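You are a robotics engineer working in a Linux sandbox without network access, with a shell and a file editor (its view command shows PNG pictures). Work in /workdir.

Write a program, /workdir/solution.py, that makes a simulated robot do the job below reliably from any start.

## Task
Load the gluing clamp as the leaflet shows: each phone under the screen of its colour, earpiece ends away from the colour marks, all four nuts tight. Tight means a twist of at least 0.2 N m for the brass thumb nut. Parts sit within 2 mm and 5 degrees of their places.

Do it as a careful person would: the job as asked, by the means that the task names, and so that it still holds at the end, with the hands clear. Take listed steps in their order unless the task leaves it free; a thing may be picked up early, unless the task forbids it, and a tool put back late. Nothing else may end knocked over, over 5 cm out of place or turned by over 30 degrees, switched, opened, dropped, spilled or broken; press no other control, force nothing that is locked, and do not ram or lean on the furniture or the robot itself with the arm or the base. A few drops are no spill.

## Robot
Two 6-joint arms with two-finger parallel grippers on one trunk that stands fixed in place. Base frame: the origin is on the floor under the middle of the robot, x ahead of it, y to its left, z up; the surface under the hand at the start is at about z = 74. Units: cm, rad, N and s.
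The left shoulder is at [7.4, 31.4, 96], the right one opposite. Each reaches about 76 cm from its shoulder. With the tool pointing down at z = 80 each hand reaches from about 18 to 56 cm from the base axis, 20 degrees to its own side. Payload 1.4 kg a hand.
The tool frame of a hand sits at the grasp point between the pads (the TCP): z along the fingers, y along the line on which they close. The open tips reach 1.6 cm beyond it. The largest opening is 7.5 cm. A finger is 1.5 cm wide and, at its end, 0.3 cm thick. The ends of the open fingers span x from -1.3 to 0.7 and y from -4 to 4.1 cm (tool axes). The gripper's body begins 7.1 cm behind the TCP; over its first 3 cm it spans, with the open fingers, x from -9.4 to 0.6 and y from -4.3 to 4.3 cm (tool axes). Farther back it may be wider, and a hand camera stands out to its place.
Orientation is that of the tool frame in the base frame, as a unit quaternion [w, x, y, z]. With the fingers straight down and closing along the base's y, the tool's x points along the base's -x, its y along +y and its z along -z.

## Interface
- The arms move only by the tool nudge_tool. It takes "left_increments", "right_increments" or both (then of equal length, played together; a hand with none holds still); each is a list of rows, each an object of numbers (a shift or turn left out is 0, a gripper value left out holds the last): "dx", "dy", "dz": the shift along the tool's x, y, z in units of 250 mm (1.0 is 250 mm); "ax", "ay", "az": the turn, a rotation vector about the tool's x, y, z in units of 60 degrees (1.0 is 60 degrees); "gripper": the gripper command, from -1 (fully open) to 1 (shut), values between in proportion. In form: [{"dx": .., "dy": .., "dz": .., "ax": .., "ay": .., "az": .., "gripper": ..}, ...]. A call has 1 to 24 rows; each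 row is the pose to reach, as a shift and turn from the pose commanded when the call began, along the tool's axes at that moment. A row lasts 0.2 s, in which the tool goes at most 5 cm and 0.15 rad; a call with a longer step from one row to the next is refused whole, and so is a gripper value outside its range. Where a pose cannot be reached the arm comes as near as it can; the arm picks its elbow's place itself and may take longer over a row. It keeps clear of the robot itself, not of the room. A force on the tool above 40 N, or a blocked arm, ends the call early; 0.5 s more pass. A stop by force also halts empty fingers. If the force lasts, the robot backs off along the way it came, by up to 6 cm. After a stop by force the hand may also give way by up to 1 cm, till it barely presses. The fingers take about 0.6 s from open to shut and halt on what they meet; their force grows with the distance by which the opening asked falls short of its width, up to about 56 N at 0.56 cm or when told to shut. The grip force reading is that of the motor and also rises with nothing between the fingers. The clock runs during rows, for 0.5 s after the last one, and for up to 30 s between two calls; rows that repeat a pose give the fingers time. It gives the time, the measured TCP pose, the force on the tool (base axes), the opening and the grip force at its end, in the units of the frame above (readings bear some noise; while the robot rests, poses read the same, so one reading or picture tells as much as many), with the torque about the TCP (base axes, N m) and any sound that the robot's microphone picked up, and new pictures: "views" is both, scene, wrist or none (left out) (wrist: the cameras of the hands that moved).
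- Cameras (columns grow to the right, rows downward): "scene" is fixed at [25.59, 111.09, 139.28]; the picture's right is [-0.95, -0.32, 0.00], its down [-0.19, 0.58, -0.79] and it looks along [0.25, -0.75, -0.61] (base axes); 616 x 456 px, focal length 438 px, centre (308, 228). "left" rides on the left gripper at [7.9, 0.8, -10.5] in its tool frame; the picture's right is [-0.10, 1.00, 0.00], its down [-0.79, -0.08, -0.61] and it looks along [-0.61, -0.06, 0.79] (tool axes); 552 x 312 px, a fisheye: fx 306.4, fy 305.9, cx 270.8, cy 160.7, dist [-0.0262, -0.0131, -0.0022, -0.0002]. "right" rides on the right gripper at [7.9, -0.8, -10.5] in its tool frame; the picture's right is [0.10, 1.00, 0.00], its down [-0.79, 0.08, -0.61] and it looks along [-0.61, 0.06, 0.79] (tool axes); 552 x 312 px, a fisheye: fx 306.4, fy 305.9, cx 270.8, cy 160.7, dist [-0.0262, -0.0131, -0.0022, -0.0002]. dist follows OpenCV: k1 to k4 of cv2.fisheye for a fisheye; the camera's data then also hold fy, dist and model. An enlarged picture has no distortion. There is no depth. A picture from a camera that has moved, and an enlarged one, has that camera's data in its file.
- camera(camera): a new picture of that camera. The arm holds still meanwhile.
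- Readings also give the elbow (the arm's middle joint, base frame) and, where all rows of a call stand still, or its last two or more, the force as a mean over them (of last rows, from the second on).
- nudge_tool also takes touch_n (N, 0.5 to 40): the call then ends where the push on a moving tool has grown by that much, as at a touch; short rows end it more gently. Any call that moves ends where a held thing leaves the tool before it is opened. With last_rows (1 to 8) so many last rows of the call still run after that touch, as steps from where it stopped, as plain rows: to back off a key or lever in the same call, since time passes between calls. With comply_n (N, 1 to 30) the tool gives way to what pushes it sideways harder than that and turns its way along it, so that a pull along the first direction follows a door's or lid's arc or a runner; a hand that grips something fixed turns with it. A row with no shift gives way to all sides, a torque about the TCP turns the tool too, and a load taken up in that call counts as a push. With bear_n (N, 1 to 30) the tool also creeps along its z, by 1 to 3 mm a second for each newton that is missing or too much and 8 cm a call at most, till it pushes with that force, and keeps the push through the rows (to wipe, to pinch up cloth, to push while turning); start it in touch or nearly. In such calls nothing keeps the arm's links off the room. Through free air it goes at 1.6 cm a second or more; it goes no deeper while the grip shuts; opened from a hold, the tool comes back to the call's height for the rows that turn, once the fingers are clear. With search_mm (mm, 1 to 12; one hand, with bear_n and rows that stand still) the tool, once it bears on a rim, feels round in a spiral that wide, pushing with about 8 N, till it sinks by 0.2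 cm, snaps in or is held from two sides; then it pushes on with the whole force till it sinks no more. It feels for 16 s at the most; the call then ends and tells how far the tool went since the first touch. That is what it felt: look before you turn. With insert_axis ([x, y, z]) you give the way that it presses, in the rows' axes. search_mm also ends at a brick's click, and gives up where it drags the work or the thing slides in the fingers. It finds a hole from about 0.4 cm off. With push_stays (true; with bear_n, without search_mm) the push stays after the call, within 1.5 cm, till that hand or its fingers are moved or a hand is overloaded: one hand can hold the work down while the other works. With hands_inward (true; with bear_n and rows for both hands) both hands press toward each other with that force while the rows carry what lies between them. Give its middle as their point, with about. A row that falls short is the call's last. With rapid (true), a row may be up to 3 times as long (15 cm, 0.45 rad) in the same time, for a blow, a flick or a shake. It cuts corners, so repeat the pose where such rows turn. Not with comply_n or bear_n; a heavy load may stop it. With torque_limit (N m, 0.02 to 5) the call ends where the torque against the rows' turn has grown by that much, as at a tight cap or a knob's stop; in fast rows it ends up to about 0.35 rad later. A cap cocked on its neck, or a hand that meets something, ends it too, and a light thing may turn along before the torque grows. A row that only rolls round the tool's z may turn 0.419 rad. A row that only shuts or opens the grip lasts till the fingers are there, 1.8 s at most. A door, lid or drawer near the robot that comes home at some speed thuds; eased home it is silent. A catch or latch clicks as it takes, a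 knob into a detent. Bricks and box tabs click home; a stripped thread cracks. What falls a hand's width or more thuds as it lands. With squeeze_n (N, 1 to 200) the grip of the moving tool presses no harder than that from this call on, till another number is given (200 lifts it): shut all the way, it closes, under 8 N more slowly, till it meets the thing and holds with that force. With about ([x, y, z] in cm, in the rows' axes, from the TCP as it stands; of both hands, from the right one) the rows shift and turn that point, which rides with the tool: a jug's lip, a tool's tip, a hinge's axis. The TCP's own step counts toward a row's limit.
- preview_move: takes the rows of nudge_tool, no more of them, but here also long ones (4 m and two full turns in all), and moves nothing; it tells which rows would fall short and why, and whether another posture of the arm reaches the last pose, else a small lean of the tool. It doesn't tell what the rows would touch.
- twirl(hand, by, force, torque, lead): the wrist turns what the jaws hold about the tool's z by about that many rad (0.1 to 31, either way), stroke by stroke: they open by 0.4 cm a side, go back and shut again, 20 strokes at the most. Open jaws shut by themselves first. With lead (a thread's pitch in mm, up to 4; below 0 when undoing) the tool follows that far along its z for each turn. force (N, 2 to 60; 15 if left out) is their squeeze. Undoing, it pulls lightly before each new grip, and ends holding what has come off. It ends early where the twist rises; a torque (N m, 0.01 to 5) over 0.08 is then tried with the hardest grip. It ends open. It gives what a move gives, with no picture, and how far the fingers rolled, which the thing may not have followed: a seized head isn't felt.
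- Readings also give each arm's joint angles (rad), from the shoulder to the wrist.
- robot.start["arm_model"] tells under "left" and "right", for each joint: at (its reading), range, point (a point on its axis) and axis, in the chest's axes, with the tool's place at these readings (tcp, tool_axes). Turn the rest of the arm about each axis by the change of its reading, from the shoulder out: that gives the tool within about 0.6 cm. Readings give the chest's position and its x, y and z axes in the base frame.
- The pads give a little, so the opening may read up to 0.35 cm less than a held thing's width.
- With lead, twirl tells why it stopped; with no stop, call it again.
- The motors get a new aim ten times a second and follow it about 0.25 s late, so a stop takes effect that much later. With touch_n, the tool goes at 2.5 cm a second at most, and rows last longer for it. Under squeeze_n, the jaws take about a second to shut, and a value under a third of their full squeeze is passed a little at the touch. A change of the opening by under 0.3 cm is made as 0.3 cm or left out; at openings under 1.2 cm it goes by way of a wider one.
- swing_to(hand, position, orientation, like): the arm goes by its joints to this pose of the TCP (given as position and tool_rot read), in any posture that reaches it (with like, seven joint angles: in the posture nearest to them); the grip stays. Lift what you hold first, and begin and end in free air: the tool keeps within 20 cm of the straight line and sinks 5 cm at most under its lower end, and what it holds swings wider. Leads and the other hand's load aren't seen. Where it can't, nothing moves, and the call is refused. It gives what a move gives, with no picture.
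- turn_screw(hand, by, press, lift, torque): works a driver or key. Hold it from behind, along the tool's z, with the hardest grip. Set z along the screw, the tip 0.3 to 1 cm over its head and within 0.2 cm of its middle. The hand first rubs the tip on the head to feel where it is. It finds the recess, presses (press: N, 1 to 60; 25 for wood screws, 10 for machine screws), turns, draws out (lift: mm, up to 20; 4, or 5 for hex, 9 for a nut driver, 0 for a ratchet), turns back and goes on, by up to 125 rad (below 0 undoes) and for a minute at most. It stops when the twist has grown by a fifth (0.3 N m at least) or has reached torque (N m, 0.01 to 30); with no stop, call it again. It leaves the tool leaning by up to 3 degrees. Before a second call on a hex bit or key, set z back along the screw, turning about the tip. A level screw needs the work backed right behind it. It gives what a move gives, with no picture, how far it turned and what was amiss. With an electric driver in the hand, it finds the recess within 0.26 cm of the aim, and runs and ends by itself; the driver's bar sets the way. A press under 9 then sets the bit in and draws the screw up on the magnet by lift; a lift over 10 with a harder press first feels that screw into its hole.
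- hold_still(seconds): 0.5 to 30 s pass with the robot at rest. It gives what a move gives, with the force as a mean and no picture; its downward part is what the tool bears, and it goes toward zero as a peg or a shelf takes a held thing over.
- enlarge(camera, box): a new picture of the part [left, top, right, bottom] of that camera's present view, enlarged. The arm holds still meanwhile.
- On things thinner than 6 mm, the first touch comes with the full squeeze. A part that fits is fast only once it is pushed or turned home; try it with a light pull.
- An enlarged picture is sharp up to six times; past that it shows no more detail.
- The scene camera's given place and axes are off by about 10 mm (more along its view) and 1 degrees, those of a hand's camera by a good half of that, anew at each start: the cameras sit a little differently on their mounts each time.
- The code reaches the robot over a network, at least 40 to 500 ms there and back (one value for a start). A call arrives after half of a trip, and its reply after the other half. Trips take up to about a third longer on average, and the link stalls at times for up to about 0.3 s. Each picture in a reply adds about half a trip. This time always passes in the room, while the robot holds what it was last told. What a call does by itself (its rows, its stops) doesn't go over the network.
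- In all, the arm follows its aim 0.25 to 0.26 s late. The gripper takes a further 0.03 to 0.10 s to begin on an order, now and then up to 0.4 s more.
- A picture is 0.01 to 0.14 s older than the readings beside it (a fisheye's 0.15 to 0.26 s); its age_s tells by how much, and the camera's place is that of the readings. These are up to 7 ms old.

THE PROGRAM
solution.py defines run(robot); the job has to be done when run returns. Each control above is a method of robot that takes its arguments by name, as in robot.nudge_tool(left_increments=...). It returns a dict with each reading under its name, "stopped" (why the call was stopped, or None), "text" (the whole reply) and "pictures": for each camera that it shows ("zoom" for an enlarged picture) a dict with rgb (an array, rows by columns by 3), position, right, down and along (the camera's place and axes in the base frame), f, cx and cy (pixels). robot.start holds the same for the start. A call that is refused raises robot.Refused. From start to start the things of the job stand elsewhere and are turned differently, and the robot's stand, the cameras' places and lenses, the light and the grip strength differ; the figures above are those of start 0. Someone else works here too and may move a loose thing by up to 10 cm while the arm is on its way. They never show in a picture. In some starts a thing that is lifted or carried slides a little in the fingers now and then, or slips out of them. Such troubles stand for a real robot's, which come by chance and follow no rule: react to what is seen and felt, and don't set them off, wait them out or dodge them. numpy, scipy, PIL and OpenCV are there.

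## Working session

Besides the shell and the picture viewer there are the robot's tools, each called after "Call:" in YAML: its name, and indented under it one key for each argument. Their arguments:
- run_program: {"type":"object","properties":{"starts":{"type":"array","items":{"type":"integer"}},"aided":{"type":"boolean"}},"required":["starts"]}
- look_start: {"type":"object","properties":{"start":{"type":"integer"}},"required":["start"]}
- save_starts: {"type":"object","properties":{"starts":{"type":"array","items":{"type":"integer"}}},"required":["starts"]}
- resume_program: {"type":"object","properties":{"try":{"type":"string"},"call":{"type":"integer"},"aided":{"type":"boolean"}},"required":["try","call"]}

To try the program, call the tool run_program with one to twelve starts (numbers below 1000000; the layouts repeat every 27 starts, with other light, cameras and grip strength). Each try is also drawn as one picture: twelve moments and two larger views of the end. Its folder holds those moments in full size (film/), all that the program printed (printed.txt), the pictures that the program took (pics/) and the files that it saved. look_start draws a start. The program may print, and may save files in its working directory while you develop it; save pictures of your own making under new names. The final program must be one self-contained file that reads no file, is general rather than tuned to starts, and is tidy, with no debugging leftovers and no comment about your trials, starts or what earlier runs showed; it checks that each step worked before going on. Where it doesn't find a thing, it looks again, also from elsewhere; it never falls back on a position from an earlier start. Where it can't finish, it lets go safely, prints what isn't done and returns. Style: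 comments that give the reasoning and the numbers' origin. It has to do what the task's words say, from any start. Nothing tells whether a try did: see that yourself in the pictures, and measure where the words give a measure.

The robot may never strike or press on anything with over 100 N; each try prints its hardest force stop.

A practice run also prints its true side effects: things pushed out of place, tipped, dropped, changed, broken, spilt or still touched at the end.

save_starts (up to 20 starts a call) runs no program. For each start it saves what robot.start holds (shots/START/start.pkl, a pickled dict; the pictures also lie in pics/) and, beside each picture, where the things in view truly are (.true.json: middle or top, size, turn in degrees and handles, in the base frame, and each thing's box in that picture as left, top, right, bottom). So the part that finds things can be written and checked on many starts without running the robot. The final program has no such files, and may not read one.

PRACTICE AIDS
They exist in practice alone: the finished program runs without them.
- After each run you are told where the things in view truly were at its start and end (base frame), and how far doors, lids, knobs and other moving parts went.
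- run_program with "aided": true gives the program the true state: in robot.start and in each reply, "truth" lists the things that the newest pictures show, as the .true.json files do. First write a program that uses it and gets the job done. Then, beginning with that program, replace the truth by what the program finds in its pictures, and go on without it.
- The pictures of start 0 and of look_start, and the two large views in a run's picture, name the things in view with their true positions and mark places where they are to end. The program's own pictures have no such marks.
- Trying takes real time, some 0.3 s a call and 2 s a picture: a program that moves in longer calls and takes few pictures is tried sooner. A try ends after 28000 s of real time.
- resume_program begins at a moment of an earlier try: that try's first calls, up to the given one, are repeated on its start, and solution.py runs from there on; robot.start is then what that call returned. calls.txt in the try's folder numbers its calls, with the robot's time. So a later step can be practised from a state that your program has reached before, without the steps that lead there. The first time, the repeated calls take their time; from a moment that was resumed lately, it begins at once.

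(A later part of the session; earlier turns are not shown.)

```bash
cd /workdir; cat src/50_arm*
```

```text
class Trouble(Exception):
    """A step did not work out."""


def tool_axes(yaw, tilt=0.0, lean=0.0):
    """Fingers down, the camera looking along `yaw`; `tilt` swings the tips that way, `lean` to its left."""
    return turn(z=yaw) @ turn(y=-tilt) @ turn(x=lean) @ turn(y=np.pi)


class Arm:
    """Commands an arm in joint space, since its friction and its errors are those of the joints."""

    # Measured friction, in degrees of command: a sliding joint trails by LAG, and a resting one
    # begins to move under a pulse of one row of KICK. Both are corrected as the arm is used.
    LAG = np.array([0.35, 1.5, 1.1, 0.8, 0.6, 0.8]) * DEG
    KICK = np.array([1.2, 3.2, 1.6, 1.2, 1.25, 1.3]) * DEG

    def __init__(self, robot, side):
        self.robot, self.side, self.chain = robot, side, Chain(robot.start, side)
        self.lag, self.kick = np.array([self.LAG] * 2), np.array([self.KICK] * 2)
        self.errors, self.aim, self.mat = np.zeros(15), None, None
        self.take(robot.start)
        # The mount as the robot takes it to be, and as measured against the fingers.
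        self.mount = self.given_mount = inv(self.T) @ camera_pose(robot.start['pictures'][side])

    def take(self, reply):
        """The readings of the angles are good to 0.0006 rad; those of the position, to 0.01 cm, refine them."""
        self.reply, self.opening = reply, reply[self.side + '_opening']
        q, (w, x, y, z) = self.chain.angles(reply[self.side + '_joint angles']), reply[self.side + '_tool_rot']
        read = pose(reply[self.side + '_position'], Rotation.from_quat((x, y, z, w)).as_matrix())
        weights = np.repeat((0.0006 / 0.01, 1), 3)
        J, miss = self.chain.jacobian(q) * weights[:, None], gap(self.chain.forward(q), read) * weights
        self.q = q + np.linalg.solve(J.T @ J + np.eye(6), J.T @ miss)

    # The readings' errors: an offset at each joint, sag at the three pitch joints that grows with
    # the hand's distance from them, and a small turn and shift of the hand.
    def bend(self, q, errors):
        out = self.chain.pivots(q).imag
        return errors[:6] + np.r_[0, errors[6:9] * (out[3] - out[:3]) / 30, 0, 0]

    def true(self, q, errors=None):
        errors = self.errors if errors is None else errors
        return self.chain.forward(q + self.bend(q, errors)) @ pose(errors[12:], rot(errors[9:12]))

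    def solve(self, T):
        q = self.chain.inverse(T @ inv(pose(self.errors[12:], rot(self.errors[9:12]))))
        return q - self.bend(q - self.errors[:6], self.errors)

    @property
    def T(self):
        return self.true(self.q)

    def slack(self, q):
        """How far the joints are from their ends, less room to command past the friction, in rad.

        The elbow keeps a bend of 0.3 rad, which costs only 0.6 cm of reach.
        """
        straight = -np.angle(self.chain.links[1] / self.chain.links[0])
        return min((q - self.chain.low).min() - 0.04, (self.chain.high - q).min() - 0.04, q[2] - straight - 0.3)

    def reaches(self, T):
        return self.slack(self.solve(T)) > 0

    def within_reach(self, T):
        """The pose, drawn toward the arm's base as far as it has to be."""
        inward = unit((self.chain.base - T[:3, 3]) * (1, 1, 0))
        return next((P for P in (shift(*d * inward) @ T for d in np.arange(0, 30, 0.5)) if self.reaches(P)), T)

    def polar(self, azimuth, radius, z, yaw=0, tilt=0):
        """A pose about the arm's base; angles are in degrees, toward the robot's middle."""
        inward = -np.sign(self.chain.base[1]) * DEG
        return (pose(self.chain.base) @ turn(z=inward * azimuth) @ shift(radius, 0, z)
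                @ tool_axes(inward * yaw, tilt * DEG))

    def bearing(self, point):
        x, y = (point - self.chain.base)[:2]
        return np.arctan2(y, x)

    def view(self, point, distance, yaw, tilt=0.0):
        """A pose that shows the point in the free part of the picture, 0.2 rad above the fingertips."""
        return pose(point) @ tool_axes(yaw, tilt) @ pose(-apply(self.mount, distance * unit(np.array([0, -0.2, 1]))))

    def sync(self):
        """Rows count from the commanded pose, which is unknown after a stop; this sets it anew."""
        T = self.chain.forward(self.q)
        self.aim, (x, y, z, w) = self.q, Rotation.from_matrix(T[:3, :3]).as_quat()
        with suppress(self.robot.Refused):
            self.take(self.robot.swing_to(hand=self.side, position=T[:3, 3].tolist(), orientation=[w, x, y, z]))

    def row(self, aim):
        step = inv(self.chain.forward(self.aim)) @ self.chain.forward(aim)
        values = np.r_[step[:3, 3] / 25, rotvec(step[:3, :3]) / (60 * DEG)].tolist()
        return dict(zip(('dx', 'dy', 'dz', 'ax', 'ay', 'az'), values))

    def play(self, aims, opening=None, **options):
        """One row for each set of joint angles, or more where a step would be too long."""
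        if self.aim is None:
            self.sync()
        steps = [self.aim]
        for aim in np.clip(aims, self.chain.low + 0.005, self.chain.high - 0.005):
            d = gap(self.chain.forward(steps[-1]), self.chain.forward(aim))
            steps += list(np.linspace(steps[-1], aim, int(max(norm(d[:3]) / 4.5, norm(d[3:]) / 0.14)) + 2)[1:])
        jaws = {} if opening is None else {'gripper': float(np.clip(1 - opening / 3.75, -1, 1))}
        for first in range(1, len(steps), 24):
            part = steps[first:first + 24]
            rows = [{**self.row(aim), **jaws} for aim in part]
            self.take(self.robot.nudge_tool(**{self.side + '_increments': rows}, **options))
            fault = self.reply['stopped'] or [text for key, text in self.reply.items() if 'out of reach' in key]
            self.aim = None if fault else part[-1]
            if fault:
                raise Trouble(f'the {self.side} arm stopped: {fault}')

    def path(self, a, b, speed):
        """Rows from a to b: the TCP goes straight, eased at both ends, and turns as the joints would."""
        A, B = self.true(a), self.true(b)
        swing = np.abs(b - a)
        n = int(1.5 * max(norm(B[:3, 3] - A[:3, 3]) / speed, norm(swing[[0, 4, 5]]) / 0.14,
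                          abs((b - a)[1:4].sum()) / 0.14)) + 2
        rows = []
        for t in (1 - np.cos(np.pi * np.arange(1, n) / n)) / 2:
            T = self.true(a + t * (b - a))
            q = self.solve(pose(A[:3, 3] + t * (B - A)[:3, 3], T[:3, :3]))
            rows.append(q if self.slack(q) > -0.1 else a + t * (b - a))
        return rows + [b]

    def lead(self, rows):
        """Adds the lag to each joint in the sense in which it last turned; also gives the last senses."""
        aims, mark, sense = [], self.q, np.zeros(6)
        for q in rows:
            turned = np.abs(q - mark) > 0.1 * DEG
            sense, mark = np.where(turned, np.sign(q - mark), sense), np.where(turned, q, mark)
            aims.append(q + sense * self.lag[(sense > 0).astype(int), range(6)])
        return aims, sense

    def rows_through(self, goals, speed):
        rows = [self.q]
        for goal in goals:
            q = self.solve(goal)
            if self.slack(q) < -0.12:
                raise Trouble(f'the {self.side} arm does not reach {goal[:3, 3].round(1)}')
            rows += self.path(rows[-1], q, speed)
        return rows[1:]

    def follow(self, rows, **options):
        """Runs through the joint angles and comes to rest."""
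        track = np.array([self.q, *rows])
        aims, sense = self.lead(rows)
        self.play(aims + aims[-1:] * 2, **options)
        # A joint that ends on a long turn in one sense shows its lag in that sense.
        for j in np.flatnonzero(sense * (track[-1] - track[-4:][0]) > 2 * DEG):
            self.lag[int(sense[j] > 0), j] += 0.25 * np.clip(sense[j] * (track[-1] - self.q)[j], -0.5 * DEG, 0.5 * DEG)

    def go(self, *goals, speed=4.0, **options):
        """Moves through the poses at up to `speed` cm a row."""
        rows = self.rows_through(goals, speed)
        try:
            self.follow(rows, **options)
        except Trouble:
            # A row on the way that fell short of the robot's own body does no harm if the goal is reached.
            if self.reply['stopped']:
                raise
            self.follow(self.rows_through(goals[-1:], speed), **options)
        note('go', self.side, rows[-1], 'miss', (self.q - rows[-1]) / DEG, gap(goals[-1], self.T)[:3])  # dev

    def pulse(self, turns):
        """Turns joints by less than their friction: a pulse moves one by about half its excess."""
        before, sense = self.q, np.sign(turns)
        which = (sense > 0).astype(int), range(6)
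        self.play([before + sense * self.kick[which] + turns / 0.55, before, before])
        short = sense * (turns - (self.q - before))
        stuck = sense * (self.q - before) < 0.04 * DEG
        self.kick[which] += np.where(stuck & (sense != 0), 0.12 * DEG, np.clip(0.6 * short, -0.15 * DEG, 0.1 * DEG))
        self.kick = self.kick.clip(0.6 * self.KICK, 1.5 * self.KICK)
        note('pulse', turns / DEG, (self.q - before) / DEG)  # dev

    def turns_to(self, held, goal):
        """Turns of the shoulder and the wrist that give a frame on the tool the goal's place and heading."""
        T, joints, turns = self.T @ held, [1, 3, 4, 5], np.zeros(6)
        J = np.array([gap(T, self.true(self.q + d) @ held) for d in 1e-4 * np.eye(6)[joints]]).T / 1e-4
        turns[joints] = np.linalg.solve(J[[0, 1, 2, 5]], gap(T, goal)[[0, 1, 2, 5]])
        return turns

    def trim(self, held, goal, within):
        """Sets the wrist so that the shoulder alone will land the frame `within` cm of the goal.

        Tells whether the wrist had to move.
        """
        target = self.q + self.turns_to(held, goal)
        for count in range(5):
            # The levers, in cm, by which the wrist's joints move the ends of a part.
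            turns = (target - self.q) * (np.abs(target - self.q) * (0, 0, 0, 30, 24, 12) > within)
            if not turns.any():
                break
            self.pulse(turns.clip(-3 * DEG, 3 * DEG))
        return count > 0

    def shoulder_turn(self, depth):
        return 0.01 * depth / (self.T - self.true(self.q + (0, 0.01, 0, 0, 0, 0)))[2, 3]

    def lower(self, depth):
        """Sinks by the shoulder alone, a little past the depth: the soft arm then presses with 1 to 3 N."""
        # From rest, the shoulder needs 0.8 degrees more than its lag to set off.
        push = max(self.shoulder_turn(depth) + 0.3 * DEG, 0.9 * DEG) + self.lag[1, 1]
        before = self.T  # dev
        self.play(self.q + np.outer((0.5, 0.7, 0.85, 1, 1, 1), (0, push, 0, 0, 0, 0)))
        note('lower', depth, push / DEG, gap(before, self.T), self.reply[self.side + '_ft_force'])  # dev

    def lower_further(self, depth):
        """While its command still leads, the shoulder follows in steps as small as 0.3 degrees."""
        self.play([self.aim + (0, self.shoulder_turn(depth), 0, 0, 0, 0)] * 2)

    def rise(self, height):
        """Lifts by the shoulder alone, which drags nothing and leaves the wrist as it was set."""
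        pull = max(self.shoulder_turn(height), 0.9 * DEG) + self.lag[0, 1]
        self.play(self.q - np.outer((0.6, 1, 1, 1), (0, pull, 0, 0, 0, 0)))

    def relax(self):
        """Takes back the lead, so that the arm neither presses nor springs when a load goes."""
        self.play([self.q])

    def grip(self, opening, squeeze=200):
        self.play([self.q if self.aim is None else self.aim], opening, squeeze_n=squeeze)

    def look(self, box=None):
        if box is None:
            reply, name = self.robot.camera(camera=self.side), self.side
        else:
            reply, name = self.robot.enlarge(camera=self.side, box=[int(v) for v in box]), 'zoom'
        picture = Picture(reply['pictures'][name])
        picture.arm, picture.q, picture.opening = self, self.q, self.opening
        picture.n = LOG and LOG.n  # dev
        return self.locate(picture)

    def settle_in(self, pictures):
        """Takes the white balance from the mat, and the camera's place from the fingers in its view."""
        self.mat, fingers = mat_colour(pictures), make_fingers(self.opening)
        for picture in pictures:
            picture.T, picture.hand = self.given_mount, []
        found = max((fit(pictures, fingers, shift(x, y), 0.4, (0.5, 0.5, 0.008, 0.008))
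                     for x, y in grid(-0.9, 0.9, -0.9, 0.9, 0.45)), key=lambda s: s.share)
        note('fingers', self.side, found.share, gap(np.eye(4), found.T))  # dev
        if found.share > 0.5:
            self.mount = inv(found.T) @ self.given_mount

    def locate(self, picture):
        """Gives a picture its camera's pose by the errors as now known."""
        T = self.true(picture.q)
        picture.T, picture.mat = T @ self.mount, self.mat
        picture.hand = [(body, T) for body in finger_bodies(picture.opening)]
        return picture
```

```bash
cd /workdir; cat src/60_bench*
```

```text
# ---------------------------------------------------------------- the bench

# Spreads of a guess, as `fit` takes them.
LOOSE = (2.0, 2.0, 0.08, 0.1)  # at an unknown height
LYING = (1.0, 0.3, 0.03, 0.1)  # on the mat, or where it was last seen
LEVEL = (0.5, 0.01, 0.002, 0.05)  # flat on a known support


class Thing:
    def __init__(self, shape, T):
        self.shape, self.T = shape, T
        self.seat = None  # its pose in the bed's frame, once it is in place
        self.followed = False  # whether it has had a look of its own

    def covers(self, points, margin=0.0):
        return (np.abs(apply(inv(self.T), points)[..., :2]) < self.shape.half + margin).all(-1)

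    def overlaps(self, other):
        return self.covers(other.T[:3, 3], 0.5) or other.covers(self.T[:3, 3], 0.5)


def like(shape, T, other):
    """Of the poses in which a shape looks the same as at T, the one with the nearest heading to the other."""
    angle = heading(inv(T) @ other)
    return T @ turn(z=angle - wrap(angle, shape.period) if shape.period else angle)


def from_afar(shape):
    """A shape with the symmetry that this one seems to have: a screen's ends are much alike."""
    return PLATEN if shape.kind == 'screen' else shape


class Bench:
    """Knows where the things are, in one world frame to which both arms are calibrated."""

    # Views over each arm's half of the table, as `Arm.polar` takes them, and others for a second look.
    SWEEP = [(-40, 24, 94, 25, -8), (-40, 39, 93, 20, 0), (0, 38, 92, -15, 0),
             (0, 22, 94, 0, -8), (40, 27, 94, -25, -8), (35, 40, 92, -25, 0)]
    SECOND_SWEEP = [(-55, 34, 95, 0, 0), (-45, 44, 90, 10, 10), (-25, 45, 90, 0, 10), (-20, 30, 92, -40, -5),
                    (-15, 26, 90, 70, 0), (20, 30, 92, 45, -5), (20, 45, 90, 0, 10), (50, 42, 92, 10, 0)]

    def __init__(self, robot):
        self.robot = robot
        self.left, self.right = self.arms = Arm(robot, 'left'), Arm(robot, 'right')
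        self.level = 74.0  # the table's height as the task gives it; the calibration refines it
        self.bed, self.things = None, []
        self.stands = []  # where screens have been taken off their stands
        self.random = np.random.default_rng(0)

    def park(self, arm):
        rest = arm.polar(-40, 26, self.level + 21)
        if norm(arm.T[:3, 3] - rest[:3, 3]) > 5:
            arm.go(*self.route(arm, rest))

    def travel(self, arm, goal, **options):
        """Takes an empty hand to the goal over everything; the other arm makes way first."""
        self.park(self.arms[arm is self.left])
        arm.go(*self.route(arm, goal), **options)

    def route(self, arm, goal):
        """A nut on a stud's tip reaches 8.3 cm over the table, and the fingertips 1.8 below the TCP."""
        ends, z = (arm.T, goal), self.level + 11.5
        if norm((goal - arm.T)[:2, 3]) < 2 and norm(gap(*ends)[3:]) < 0.15:
            return [goal]
        return [arm.within_reach(shift(z=z - T[2, 3]) @ T) for T in ends if T[2, 3] < z - 1] + [goal]

    def tour(self, arm, goals):
        pictures = []
        for goal in goals:
            try:
                self.travel(arm, arm.within_reach(goal), opening=7.5)
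                pictures.append(arm.look())
            except Trouble as trouble:
                print('A view is left out:', trouble)
        return pictures

    def circle_round(self, arm, point):
        """Views that turn each joint differently, so that their errors can be told apart."""
        return self.tour(arm, [arm.view(point, distance, arm.bearing(point) + yaw * DEG, tilt * DEG)
                               for distance, yaw, tilt in ((23, -55, 0), (27, -20, 25), (21, 0, 0), (23, 55, 0))])

    def detect(self, picture, shapes, fallen=False, trust=LYING):
        """The things of these shapes that the picture shows; of two in one place the likelier counts."""
        x, y, _ = picture.ground((270, 110), self.level)
        found, trust = [], LOOSE if fallen else trust
        for shape in shapes:
            for height in self.level + shape.top + np.array((-0.5, 1.3, 3.2) if fallen else (0,)):
                for T in picture.candidates(shape, shift(x, y, height), 28, COUNT.get(shape, 1) + 2):
                    seen = picture.sight(shape, T, 0.6, trust)
                    if seen.colour > 0.6:
                        seen = self.other_ways(picture, shape, seen, trust, leaning=fallen)
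                    if seen.merit > 0.76 and seen.share > 0.55 and seen.cover > 0.55 and seen.count > 20:
                        found.append((Thing(shape, seen.T), seen))
        kept = []
        for thing, seen in sorted(found, key=lambda f: -f[1].merit):
            if thing.shape is BED or not any(other.shape is not BED and thing.overlaps(other) for other, _ in kept):
                kept.append((thing, seen))
        return kept

    @staticmethod
    def other_ways(picture, shape, seen, trust, others=(), leaning=False):
        """The templates tell neither a screen's ends apart, nor how a thing leans."""
        if shape.kind == 'screen' and picture.right_way_round(shape, seen.T, others) < -0.15:
            seen = picture.sight(shape, seen.T @ turn(z=np.pi), 0.4, trust, others)
        tries = [seen]
        if shape is NUT and seen.share < 0.9:
            middle = seen.T[:3, 3] - (0, 0, 0.3)
            tries += [picture.sight(NUT, pose(middle, rot((*axis, 0))), 0.5, (1.0, 0.3, 0.3, 0.05), others)
                      for axis in np.vstack([circle(0.6, 6), [(0, 0)]])]
        elif leaning and seen.share < 0.8:
            tries += [picture.sight(shape, seen.T @ turn(*axis), 0.6, (1.0, 1.0, 0.2, 0.1), others)
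                      for axis in circle(0.25, 4)]
        return max(tries, key=lambda s: s.share - 0.05 * slope(s.T))

    def calibrate(self, sightings):
        """Finds the arms' errors under which all views agree on where each landmark lies flat."""
        shapes = list(dict.fromkeys(shape for _, shape, _ in sightings))
        first = {shape: seen.T for _, shape, seen in sorted(sightings, key=lambda s: s[2].merit)}
        # What the error model leaves over is about 0.1 cm and 0.003 rad.
        floor = np.diag([0.1] * 3 + [0.003] * 3) ** 2
        terms = [(self.arms.index(p.arm), p.q, shapes.index(shape),
                  inv(p.arm.true(p.q)) @ like(from_afar(shape), seen.T, first[shape]),
                  np.linalg.inv(np.linalg.cholesky(4 * seen.spread + floor))) for p, shape, seen in sightings]
        spreads = np.tile([0.04] * 6 + [0.012] * 3 + [0.008] * 3 + [0.25] * 3, 2)

        def misses(x):
            errors, places = x[:30].reshape(2, 15), x[31:].reshape(-1, 3)
            marks = [flat(u, v, x[30] + shape.top, yaw) for shape, (u, v, yaw) in zip(shapes, places)]
            out = np.array([W @ gap(marks[k], self.arms[i].true(q, errors[i]) @ T) for i, q, k, T, W in terms])
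            # A landmark that was mistaken or moved must not pull the rest.
            out /= (1 + (out ** 2).sum(1, keepdims=True) / 12) ** 0.4
            return np.r_[out.ravel(), x[:30] / spreads, (x[30] - 74.0) / 0.3]
        start = np.r_[self.left.errors, self.right.errors, self.level,
                      np.ravel([(*first[shape][:2, 3], heading(first[shape])) for shape in shapes])]
        x = least_squares(misses, start, x_scale='jac', max_nfev=30, ftol=1e-4).x
        self.left.errors, self.right.errors, self.level = x[:15], x[15:30], x[30]
        note('calibrated', x[30], '\n', x[:12] / DEG, x[12:15], '\n', x[15:27] / DEG, x[27:30], '\n', norm(misses(x)[:-31].reshape(-1, 6)))  # dev
        return {shape: flat(u, v, x[30] + shape.top, yaw) for shape, (u, v, yaw) in zip(shapes, x[31:].reshape(-1, 3))}

    def landmarks(self, pictures):
        """Sightings of the things that there is only one of."""
        shapes = [BED, *PHONE.values(), *SCREEN.values()]
        return [(picture, thing.shape, seen) for picture in pictures
                for thing, seen in self.detect(picture.arm.locate(picture), shapes, trust=LOOSE)
                if seen.share > 0.7 and seen.merit > 0.82]

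    def survey(self):
        pictures, sightings = [], []
        for arm in (self.right, self.left):
            taken = self.tour(arm, [arm.polar(*view) for view in self.SWEEP])
            arm.settle_in(taken)
            found = self.landmarks(taken)
            if len(found) < 3 or not any(shape is BED for _, shape, _ in sightings + found) and arm is self.left:
                more = self.tour(arm, [arm.polar(*view) for view in self.SECOND_SWEEP])
                taken, found = taken + more, found + self.landmarks(more)
            # The left arm loads the bed, so it is calibrated there; the right one at the screens.
            near = [seen.T[:3, 3] for _, shape, seen in found if shape.kind == ('bed', 'screen')[arm is self.right]]
            more = self.circle_round(arm, np.median(near, axis=0)) if near else []
            pictures, sightings = pictures + taken + more, sightings + found + self.landmarks(more)
        if not any(shape is BED for _, shape, _ in sightings):
            raise Trouble('the clamp bed was not found')
        self.bed = Thing(BED, self.calibrate(sightings)[BED])
        clues = self.clues(pictures, COUNT)
        self.take_stock(clues)
        for arm in (self.left, self.right):
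            if self.missing(COUNT):
                clues += self.clues(self.tour(arm, [arm.polar(*view) for view in self.SECOND_SWEEP]), COUNT)
                self.take_stock(clues)

    def missing(self, shapes):
        """The shapes of which too few are known, and those that they could be taken for."""
        kinds = {shape.kind for shape in shapes if sum(t.shape is shape for t in self.things) < COUNT[shape]}
        return [shape for shape in COUNT if shape.kind in kinds]

    def mistaken(self, picture, thing, seen):
        """Whether a known part of much the same size explains the picture in this place as well."""
        return any(picture.sight(t.shape, t.T, 0.4, LYING).merit > seen.merit - 0.03 for t in self.things
                   if t.shape.kind != thing.shape.kind and {t.shape, thing.shape}.isdisjoint((BAR, NUT))
                   and t.overlaps(thing))

    def clues(self, pictures, shapes, fallen=False):
        """Sightings of loose things. One that has fallen may lie beside the mat, on another or on the bed."""
        found = []
        for picture in pictures:
            for thing, seen in self.detect(picture.arm.locate(picture), shapes, fallen):
                u, v, _ = apply(inv(self.bed.T), thing.T[:3, 3])
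                # Behind the bed stands the leaflet, with drawings of all the parts.
                if (u < 12 or abs(v) > 24) and -0.8 < thing.T[2, 3] - self.level - thing.shape.thick < 7.5:
                    found += [(thing, seen)] * (not self.mistaken(picture, thing, seen))
        return found

    def enter(self, clues):
        """Enters what two sightings agree on, in place of what they contradict; returns what was seen once."""
        groups = {}
        for thing, seen in sorted(clues, key=lambda c: np.trace(c[1].spread[:3, :3]) / (c[1].merit - 0.7) ** 2):
            same = [t for t in groups if t.shape is thing.shape and norm((t.T - thing.T)[:3, 3]) < 1.3
                    and (t.shape is NUT or abs(wrap(heading(t.T) - heading(thing.T), np.pi)) < 0.3)]
            groups.setdefault((same + [thing])[0], []).append((seen.merit - 0.7) * seen.cover)
        ranked = sorted(groups, key=lambda t: -sum(groups[t]))
        stock = [thing for thing in self.things if thing.seat is not None]

        def fits(thing):
            # A thing may lie on another, but not in it, nor on one of its own kind.
            return sum(t.shape is thing.shape for t in stock) < COUNT[thing.shape] and not any(
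                thing.overlaps(t) and (t.shape.kind == thing.shape.kind or abs((t.T - thing.T)[2, 3]) < 0.25)
                for t in stock)
        for thing in [t for t in ranked if len(groups[t]) > 1] + self.things:
            if fits(thing):
                stock.append(thing)
        self.things = stock
        note('stock', *['\n  %s %s %.0f t%.0f n%d v%.2f' % (t.shape.name, t.T[:3, 3], heading(t.T) / DEG, slope(t.T) / DEG, len(groups[t]), sum(groups[t])) + ' -' * (t not in stock) for t in ranked])  # dev
        return [thing for thing in ranked if fits(thing) and not thing.followed]

    def take_stock(self, clues, fallen=False):
        """Enters the clues; a missing thing that was seen only once gets a look of its own."""
        for _ in range(5):
            leads = self.enter(clues)
            if not leads:
                break
            leads[0].followed = True
            pictures = self.tour(*self.view_of(leads[0].T[:3, 3], 22, self.random.choice((-25, 25))))
            clues += self.clues(pictures, self.missing([leads[0].shape]), fallen)

    def nearer(self, point):
        return min(self.arms, key=lambda arm: norm((point - arm.chain.base)[:2]))

    def view_of(self, point, distance, yaw):
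        """The nearer arm, and a view of the point from that many degrees off its bearing."""
        arm = self.nearer(point)
        # To a far point, tilting the hand brings the camera nearer than drawing it back.
        views = [arm.view(point, distance, arm.bearing(point) + yaw * DEG, tilt) for tilt in np.arange(0, 0.6, 0.1)]
        views = [lifted(T, max(0, self.level + 10.5 - T[2, 3])) for T in views]
        return arm, [next(filter(arm.reaches, views), views[-1])]

    def search(self, shapes, near=None):
        """Looks for missing things: round the place where one was last, else over the whole table."""
        if near is None:
            # Each time from other places, since glare may whiten a thing from one side.
            tours = [(arm, [arm.polar(*view + self.random.uniform(-1, 1, 5) * (8, 2, 2, 20, 5))])
                     for sweep in (self.SECOND_SWEEP, self.SWEEP) for arm in self.arms for view in sweep]
        else:
            tours = [self.view_of(near, *view) for view in ((27, 0), (29, 50), (29, -50), (21, 20))]
        clues = []
        for tour in tours:
            if self.missing(shapes):
                clues += self.clues(self.tour(*tour), self.missing(shapes), True)
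                self.take_stock(clues, True)

    def lose(self, thing):
        """Looks for a thing on whatever lies under its last place, and failing that, round about."""
        points = self.obstacles(thing)
        under = points[thing.covers(points) & (points[:, 2] < thing.T[2, 3]), 2]
        thing.T = flat(*thing.T[:2, 3], under.max(initial=self.level + 0.4) + thing.shape.thick, heading(thing.T))
        thing.seat, near, agreed = None, thing.T[:3, 3], 0
        for yaw, radius in ((-20, 6), (20, 1.0)):
            for picture in self.tour(*self.view_of(thing.T[:3, 3], 21, yaw)):
                before, seen = thing.T, self.spot(picture, thing, radius, LOOSE)
                agreed += bool(seen and norm((thing.T - before)[:3, 3]) < radius
                               and not self.mistaken(picture, thing, seen))
        if agreed < 2:
            self.things = [t for t in self.things if t is not thing]
            self.search([thing.shape], near)

    def look_at(self, thing):
        """Refreshes a thing's place; it may have been moved by up to 10 cm."""
        if not any(self.spot(picture, thing, 13) for picture in self.tour(*self.view_of(thing.T[:3, 3], 21, 0))):
            self.lose(thing)
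            raise Trouble(f'the {thing.shape.name} was not where it had been seen')

    def over(self, thing):
        """The bodies that may hide some of a thing."""
        return [(t.shape.solids[0], t.T) for t in self.things if (t.T - thing.T)[2, 3] > 0.1]

    def spot(self, picture, thing, radius, trust=LYING):
        """Looks for a thing within the radius of its last place; takes and returns the nearest good match."""
        shape, others, found = thing.shape, self.over(thing), []
        rivals = [t for t in self.things if t is not thing and t.shape.kind == shape.kind]
        yaws = heading(thing.T) + np.arange(-3, 4) * 0.6 / norm(shape.half) if radius < 5 and shape.period else None
        guesses = [like(from_afar(shape), T, thing.T)
                   for T in picture.candidates(shape, shift(*thing.T[:3, 3]), radius, 3, others, yaws)]
        for T, reach in [(thing.T, 0.15), (thing.T, 0.5)] + [(T, 0.5) for T in guesses]:
            if any(t.covers(T[:3, 3]) and (t.T - T)[2, 3] > -0.25 for t in rivals):
                continue
            seen = picture.sight(shape, T, reach, trust, others)
            seen = self.other_ways(picture, shape, seen, trust, others, trust is LOOSE)
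            note('  spot?', shape.name, seen.share, seen.colour, seen.cover, seen.count, gap(thing.T, seen.T))  # dev
            if seen.share > 0.55 and seen.merit > 0.66 and seen.cover > 0.35 and seen.count > 30:
                found.append(seen)
        seen = max(found, key=lambda s: s.share + s.colour / 2 - 0.01 * norm((s.T - thing.T)[:2, 3]), default=None)
        if seen:
            shown(picture, shape, seen)  # dev
            note('  spot', shape.name, seen.share, seen.colour, seen.cover, seen.count, gap(thing.T, like(shape, seen.T, thing.T)))  # dev
            thing.T = like(shape, seen.T, thing.T)
        return seen

    def spot_bed(self, picture):
        """Refreshes the bed's pose, and with it those of the things in place on it."""
        others = [(t.shape.solids[0], t.T) for t in self.things]
        seen = picture.sight(BED, self.bed.T, 0.5, (0.5, 0.3, 0.015, 0.03), others)
        if seen.share < 0.7:
            tries = picture.candidates(BED, self.bed.T, 12, 2, others, np.arange(-12, 13) * 0.03)
            tries += [self.bed.T @ shift(u, v) for u, v in circle(0.5, 4)]
            seen = max([seen] + [picture.sight(BED, T, 0.5, (1.0, 0.3, 0.015, 0.05), others) for T in tries],
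                       key=lambda s: s.share)
        note('  bed', seen.share, seen.count, gap(self.bed.T, seen.T), np.sqrt(np.diag(seen.spread))[:3])  # dev
        shown(picture, BED, seen)  # dev
        if seen.share < 0.5 or seen.count < 50:
            return False
        self.bed.T = seen.T
        for thing in self.things:
            if thing.seat is not None:
                thing.T = self.bed.T @ thing.seat
        return True

    def obstacles(self, but):
        """Points on everything that a hand could run into."""
        points = [apply(t.T, t.shape.skin) for t in self.things + [self.bed] if t is not but]
        points += [apply(T, STAND) for T in self.stands]
        # The robot itself, with the room that preview_move asks for: the trunk's front edge and the arms' columns.
        points.append(np.c_[np.full(100, 14.5), np.arange(-50, 50), np.full(100, 83.0)])
        points += [arm.chain.base + prism(circle(8), z, z + 2) for arm in self.arms for z in range(84, 104, 4)]
        return np.vstack(points)
```

```bash
cd /workdir; cat src/70_hands*
```

```text
# ---------------------------------------------------------------- moving the parts

TIP = np.array([0.15, 0, 1.8])  # the point between the fingers that meets a table first, in the tool frame
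SQUEEZE = {'phone': 20, 'screen': 12, 'pad': 6, 'platen': 20, 'bar': 50, 'nut': 20}
CLOSE_UP = (115, 0, 427, 312)  # the square of the fisheye's picture round the fingers
TILTS = np.array([0, 8, 16, 23, 29, 34, 39]) * DEG  # beyond these the camera sees a flat part almost edge on
STEEP_TILTS = np.r_[TILTS, 43 * DEG, 47 * DEG]  # at 53 degrees it would be as low as the fingertips


def cost_of(way):
    return way[0]


def pinch(depth, along, yaw, tilt):
    """The tool's pose in a part's frame, with the tips that far under its top face and ahead of its middle."""
    return shift(z=-depth) @ turn(z=yaw) @ shift(along) @ tool_axes(0, tilt) @ shift(*-TIP)


def nut_pinch(depth, yaw, tilt):
    """The pads reach 1.3 cm ahead of the tips when upright, and less the more they tilt."""
    return pinch(depth, -0.55 + 0.6 * max(tilt, 0), yaw, tilt)


@lru_cache
def pinches(shape):
    """Ways to hold a part across its width, each with a cost, cheapest first."""
    if shape is NUT:
        ways = [((tilt / 0.7) ** 2, nut_pinch(1.1, yaw, tilt))
                for tilt in np.r_[STEEP_TILTS, -TILTS[1:4]] for yaw in np.arange(0, 360, 15) * DEG]
    elif shape is BAR:
        # Tilted, and held toward its far end, a bar shows the hole in that end between the fingers.
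        ways = [(((tilt - 0.4) / 0.25) ** 2 + ((along - 2) / 2) ** 2, pinch(0.9, along, yaw, tilt))
                for tilt in TILTS[2:] for along in range(-1, 5) for yaw in (0, np.pi)]
    else:
        # A hold a little short of the middle lets the camera see both ends.
        ways = [((tilt / 0.5) ** 2 + ((along + 1.3 - tilt) / 2.4) ** 2, pinch(shape.thick, along, yaw, tilt))
                for tilt in TILTS for along in np.arange(-4.3, 1.8, 0.5) for yaw in (0, np.pi)]
    return sorted(ways, key=cost_of)


@lru_cache
def shoves(shape):
    """Ways to push a part over the mat: the fingertips' way, and the part's pose after each cm, in its frame.

    The part slides along the force, and turns by the force's moment over the square of its friction's
    mean lever. Within 0.5 rad of a side's normal the fingers do not slip.
    """
    (a, b), ways = shape.half, []
    spots = [((a, b - 0.9), (1, 0)), ((a, 0), (1, 0)), ((a - 1.2, b), (0, 1)), ((a - 3, b), (0, 1)), ((0, b), (0, 1))]
    for point, normal in {(tuple(np.multiply(p, s)), tuple(np.multiply(n, s))) for p, n in spots for s in CORNERS}:
        point, normal = np.r_[point, 0], np.r_[normal, 0]
        for aside in (-0.5, 0, 0.5):
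            force = -rot((0, 0, aside)) @ normal
            spin = np.cross(point, force) / (0.65 * norm(shape.half)) ** 2
            step = flat(*np.r_[force, spin[2]] / norm(force + np.cross(spin, point)))
            poses = [np.linalg.matrix_power(step, n) for n in range(11)]
            ways.append(([point + 1.5 * normal] + [apply(T, point + 0.6 * normal) for T in poses[1:]], poses))
    return ways


def span(shape):
    """The opening to go round a part: little for the wide ones, for there is little room beside the studs."""
    return 2 * shape.half[1] + (1.6 if shape in (BAR, NUT) else 0.9)


class Hands(Bench):
    """Picks parts up and lays them down."""

    def __init__(self, robot):
        super().__init__(robot)
        self.load = None  # the arm, the thing in its hand and where that lay
        self.failures = 0

    def room(self, T, opening, obstacles):
        """The least distance of the hand from the obstacles, but for those that the fingertips may stand on."""
        near = obstacles[norm(obstacles[:, :2] - T[:2, 3]) < 20]
        points, above = apply(inv(T), near), near[:, 2] > apply(T, TIP)[2] + 0.3
        return min(*[body.clearance(points[above]).min(initial=9) for body in finger_bodies(opening)],
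                   CAMERA_BODY.clearance(points).min(initial=9),
                   apply(T, CAMERA_BODY.vertices)[:, 2].min() - self.level - 0.4)

    def pose_cost(self, arm, T, opening, obstacles):
        """How awkward a tool pose is; infinite where it is out of reach or runs into something."""
        slack = arm.slack(arm.solve(lifted(T, 1)))
        room = self.room(T, opening, obstacles) if slack > 0 else -1
        return np.inf if room < -0.15 else 3 * ramp(room, 0.7, -0.15) ** 2 + 1.5 * ramp(slack, 0.3, 0) ** 2

    @staticmethod
    def endings(arm, shape, goal, hold):
        """Poses that serve as well as the goal, each with a cost."""
        if shape is NUT:
            yaw = arm.bearing(goal[:3, 3]) - heading(hold @ turn(y=np.pi))
            return [(abs(by) / 2, flat(*goal[:3, 3], yaw + by)) for by in (0, -0.7, 0.7)]
        # A bar's holes take the studs' tips even when it is rolled, which gains 0.45 cm of reach a degree.
        rolls = np.arange(-20, 21, 2) * DEG if shape is BAR else [0]
        mouth = shift(z=-0.75)
        return [((roll / 0.1) ** 2, goal @ turn(z=yaw) @ mouth @ turn(x=roll) @ inv(mouth))
                for yaw in np.arange(0, 2 * np.pi, shape.period) for roll in sorted(rolls, key=abs)]

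    def best_hold(self, arm, thing, start, goal):
        """The cheapest (cost, hold, end pose) to take a thing from one pose to another, or None."""
        obstacles, opening, best = self.obstacles(thing), span(thing.shape), (np.inf,)
        ground = apply(start, thing.shape.solids[0].vertices)[:, 2].min() - 0.5 * (thing.shape is NUT)
        tips = [TIP + (x, y, 0) for x in (0, -1.1) for y in (-opening / 2, opening / 2)]
        for cost, hold in pinches(thing.shape):
            if cost > best[0]:
                break
            if apply(start @ hold, tips)[:, 2].min() < max(ground, self.level - 0.1) - 0.3:
                continue
            # After failures, chance has a say, so that the same one is not met for ever.
            cost += self.pose_cost(arm, start @ hold, opening, obstacles) + 0.3 * self.failures * self.random.random()
            for extra, T in self.endings(arm, thing.shape, goal, hold):
                total = cost + extra + self.pose_cost(arm, T @ hold, opening, obstacles) if cost + extra < best[0] else np.inf
                if total < best[0]:
                    best = total, hold, T
        return best if best[0] < np.inf else None

    def hover(self, arm, held, goal, height):
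        """Comes down onto a height over the goal; from the same side each time, the lag is the same."""
        T = lifted(goal @ inv(held), height)
        arm.go(*[arm.within_reach(lifted(T, 1.5))] * int((arm.T - T)[2, 3] < 1.2), T, speed=1.5)

    def approach(self, arm, thing, hold):
        """Looks at a thing from over the hold. False where it lies too differently for the plan."""
        planned, back = thing.T, min(1, thing.shape.half[0] / 6)
        self.travel(arm, arm.within_reach(lifted(planned @ hold @ shift(back, 0, -1.5), 3)), opening=span(thing.shape))
        picture = arm.look()
        if not self.spot(picture, thing, 13):
            self.lose(thing)
            raise Trouble(f'the {thing.shape.name} was not where it had been seen')
        d = gap(planned, thing.T)
        return norm(d[:3]) < 1.2 and norm(d[3:]) < (0.25 if thing.shape is NUT else 0.12)

    def pick(self, arm, thing, hold):
        """Returns the thing's pose in the tool frame."""
        shape, back = thing.shape, inv(hold)

        def look():
            before = thing.T
            if not self.spot(arm.look(CLOSE_UP), thing, 1.5) or abs(gap(before, thing.T)[5]) > 0.2:
                raise Trouble(f'the {shape.name} does not lie between the fingers as planned')
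            return (arm.T @ back - thing.T)[2, 3]
        self.hover(arm, back, thing.T, shape.thick + 1.0)
        if look() < shape.thick + 0.2:
            arm.rise(0.8)
        arm.trim(back, thing.T, 0.12)
        # Beside a stand or a nut, the mat does not stop the tips at the right depth.
        aloft = apply(thing.T @ hold, TIP)[2] > self.level + 0.65
        arm.lower((arm.T @ back - thing.T)[2, 3] - 0.2 * aloft)
        height = look()
        for _ in range(3):
            if height > 0.3 * shape.thick:
                arm.lower_further(height)
                height = look()
        note('before grip', slope(hold) / DEG, gap(thing.T @ hold, arm.T))  # dev
        if height > 0.65 * shape.thick:
            raise Trouble(f'the fingers did not get down beside the {shape.name}')
        arm.relax()
        arm.grip(0, SQUEEZE[shape.kind])
        note('gripped', arm.opening, arm.reply[arm.side + '_grip_force'], gap(thing.T @ hold, arm.T))  # dev
        if not self.holds(arm, shape):
            raise Trouble(f'the fingers missed the {shape.name}')
        self.load, held = (arm, thing, thing.T), inv(arm.T) @ thing.T
        held[1, 3] = 0
        self.withdraw(arm, 2.5)
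        return self.spot_held(arm, arm.look(CLOSE_UP), thing, held, 0.3)

    @staticmethod
    def holds(arm, shape):
        """The opening reads up to 0.35 cm less than a held thing's width, and foam gives more."""
        return -(0.9 if shape is PAD else 0.45) < arm.opening - 2 * shape.half[1] < 0.2

    def spot_held(self, arm, picture, thing, held, reach=0.1):
        """Refreshes the pose in the hand: a part may slide along the fingers or tip between them."""
        if not self.holds(arm, thing.shape):
            raise Trouble(f'the {thing.shape.name} has left the fingers')
        shape = make_pad(arm.opening + 0.03) if thing.shape is PAD else thing.shape
        thing.T, trust = arm.T @ held, (0.3, 0.3, 0.05, 0.03)
        seen = picture.sight(shape, thing.T, reach, trust)
        # A bar's long edges fit wherever it has slid to.
        if seen.share < 0.75 or shape is BAR:
            pivot = shift(apply(inv(held), TIP)[0])
            guesses = [thing.T @ pivot @ turn(y=tip) @ inv(pivot) @ shift(u, 0, w)
                       for u in (-1.2, -0.6, -0.25, 0, 0.25, 0.6, 1.2)
                       for w, tip in ((0, 0), (-0.4, 0), (0, -0.25), (0, -0.1), (0, 0.1), (0, 0.25))[:1 if seen.share > 0.75 else 6]]
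            other = max((picture.sight(shape, T, 0.3, trust) for T in guesses), key=lambda s: s.share)
            seen = other if other.share > seen.share + 0.02 else seen
        note('  held', seen.share, seen.colour, seen.count, gap(thing.T, seen.T), np.sqrt(np.diag(seen.spread))[:3])  # dev
        shown(picture, thing.shape, seen)  # dev
        if seen.share < 0.5:
            raise Trouble(f'the {shape.name} is not made out in the fingers')
        thing.T = seen.T
        return inv(arm.T) @ seen.T

    def carry(self, arm, thing, held, goal):
        """As low as clears everything, and by a lane before the bed, so that a slip does no harm."""
        start, obstacles = arm.T @ held, self.obstacles(thing)
        (_, a, _), (_, b, _) = (apply(inv(self.bed.T), T[:3, 3]) for T in (start, goal))
        lane = []
        if thing.shape not in (BAR, NUT) and abs(b) < 16 < abs(a):
            lane = [apply(self.bed.T, (u, v, 0))[:2] for u, v in ((-14, np.sign(a) * 21), (-14, b / 2), (-5, 0.7 * b))]
        for z in max(start[2, 3], goal[2, 3] + 2.3) + np.array([0, 1.5, 3, 4.5, 6, 7.5]):
            stops = [lifted(start, z - start[2, 3])] + [pose((*p, z), goal[:3, :3]) for p in lane + [goal[:2, 3]]]
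            stops = [arm.within_reach(T @ inv(held)) for T in stops + [lifted(goal, 2.3)]]
            way = [arm.true(q) for q in arm.rows_through(stops, 1.5)]
            if all(self.room(T, round(arm.opening, 1), obstacles) > 0.1
                   and thing.shape.solids[0].clearance(apply(inv(T @ held), obstacles)).min() > 0.9 for T in way):
                break
        note('carry at', z)  # dev
        try:
            arm.go(*stops)
        finally:
            thing.T = arm.T @ held

    def release(self, arm, thing):
        arm.grip(span(thing.shape))
        self.load = None

    @staticmethod
    def withdraw(arm, height=4):
        arm.go(arm.within_reach(lifted(arm.T, height)), speed=1.5)

    def set_down(self, arm, thing, held, goal):
        """Lays the held thing down where a few millimetres do not matter."""
        self.carry(arm, thing, held, goal)
        held = self.spot_held(arm, arm.look(CLOSE_UP), thing, held)
        self.hover(arm, held, goal, 1.2)
        arm.trim(held, goal, 0.2)
        arm.lower((arm.T @ held - goal)[2, 3] + 0.15)
        arm.relax()
        thing.T = arm.T @ held
        self.release(arm, thing)
        self.spot(arm.look(CLOSE_UP), thing, 1.5)
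        note('set down', gap(goal, thing.T) * [1, 1, 1, 57, 57, 57])  # dev
        self.withdraw(arm)

    def put(self, arm, thing, held, end, seat):
        """Lands the held thing at `end`, from where it goes to its seat; both are in the bed's frame."""
        shape = thing.shape

        def look():
            nonlocal held
            picture = arm.look(CLOSE_UP)
            held = self.spot_held(arm, picture, thing, held)
            if not (self.spot_bed(picture) or self.spot_bed(arm.look())):
                raise Trouble('the bed is not made out')
            miss = gap(end, inv(self.bed.T) @ thing.T)
            note('miss', miss * [1, 1, 1, 57, 57, 57])  # dev
            return miss
        self.carry(arm, thing, held, self.bed.T @ end)
        look()
        if shape.kind == 'screen':
            # Tips that stand out under a screen meet the phone's rim first; it drops the rest.
            end = lifted(end, max(0, -apply(inv(held), TIP)[2] - shape.thick))
        self.hover(arm, held, self.bed.T @ end, 1.2)
        on_studs, middle = shape in (BAR, NUT), end
        for attempt in range(7):
            # A bar's place along the fingers is the least sure, so it is felt for to either side.
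            end = middle @ shift(0.3 * (shape is BAR) * (0, 1, -1, 0, 2, -2, 0)[attempt])
            miss = look()
            for _ in range(6):
                if miss[2] < 0.45:
                    arm.rise(1.0 - miss[2])
                elif not arm.trim(held, self.bed.T @ end, 0.05):
                    break
                miss = look()
            arm.lower(miss[2] + 0.8 * on_studs)
            miss = look()
            if miss[2] > (-0.45 if on_studs else 0.1) and norm(miss[:2]) < 0.2:
                arm.lower_further(0.4)
                miss = look()
            arm.relax()
            # On the studs' tips a bar or a nut would have stayed higher.
            if miss[2] < -0.45 and norm(miss[:2]) < 0.7 if on_studs else (
                    miss[2] < 0.3 and norm(miss[:2]) < 0.08 + 0.012 * attempt and abs(miss[5]) < 0.02):
                break
            arm.rise(1.0 - miss[2])
        else:
            raise Trouble(f'the {shape.name} does not land in its place')
        if shape is BAR and slope(end) < 0.06:
            arm.go(lifted(arm.T, seat[2, 3] + 0.2 - end[2, 3] - miss[2]), speed=0.7)
        self.release(arm, thing)
        thing.T = self.bed.T @ like(shape, seat, end)
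        self.check(arm.look(CLOSE_UP), thing, seat)
        self.withdraw(arm)

    def check(self, picture, thing, seat):
        """Enters a thing as in place or not, as the picture shows it."""
        shape, thing.seat = thing.shape, None
        seen = self.spot(picture, thing, 1.5)
        if not (seen and self.spot_bed(picture)):
            return False
        place = like(shape, inv(self.bed.T) @ thing.T, seat)
        if shape in (BAR, NUT):
            # The studs hold it in place, if only it is down on them.
            side, height, angle = 0.5, 0.35, 0.06 if shape is BAR else 0.15
        else:
            # A nest or a phone's lips leave 0.05 cm of play; the rest may use 0.15 of the 0.2 allowed.
            side, height, angle = 0.15 if shape in (PAD, PLATEN) else 0.11, 0.13, 0.035
            # Seen at a slant, height and distance trade off; a thing that lies flat settles that.
            guess = self.bed.T @ flat(*place[:2, 3], seat[2, 3], heading(place))
            level = picture.sight(shape, guess, 0.3, LEVEL, self.over(thing))
            note('  free', seen.share, level.share, gap(seat, place) * [1, 1, 1, 57, 57, 57])  # dev
            if level.share > seen.share - 0.06:
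                place = inv(self.bed.T) @ level.T
        miss = gap(seat, place)
        note('CHECK', shape.name, miss * [1, 1, 1, 57, 57, 57])  # dev
        if norm(miss[:2]) < side and miss[2] < height and norm(miss[3:]) < angle:
            thing.seat = place
        return thing.seat is not None

    def push(self, arm, thing, way, end):
        """Pushes a thing to `end` with the shut fingertips; the way and the end are in its frame."""
        planned = thing.T
        self.travel(arm, arm.within_reach(lifted(planned @ way[0], 3.5)), opening=7.5)
        # From here the thing's height is known in this posture's own errors.
        self.spot(arm.look(), thing, 1.5)
        start = flat(*thing.T[:3, 3], heading(thing.T))
        arm.grip(0, SQUEEZE['pad'])
        self.hover(arm, inv(way[0]), start, 1.2)
        arm.trim(inv(way[0]), start, 0.2)
        arm.lower((arm.T - start @ way[0])[2, 3] - 0.15)
        note('pressing', arm.reply[arm.side + '_ft_force'], gap(start @ way[0], arm.T))  # dev
        thing.T = start @ end
        aims, _ = arm.lead([arm.solve(start @ T) for T in way[1:]])
        arm.play(np.repeat(aims + aims[-1:], 2, axis=0))
        note('dragged', arm.reply[arm.side + '_ft_force'], gap(start @ way[-1], arm.T))  # dev
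        arm.go(start @ way[-2], lifted(start @ way[-2], 3), speed=1.5)
        note('predicted', gap(start, thing.T) * [1, 1, 1, 57, 57, 57])  # dev
```

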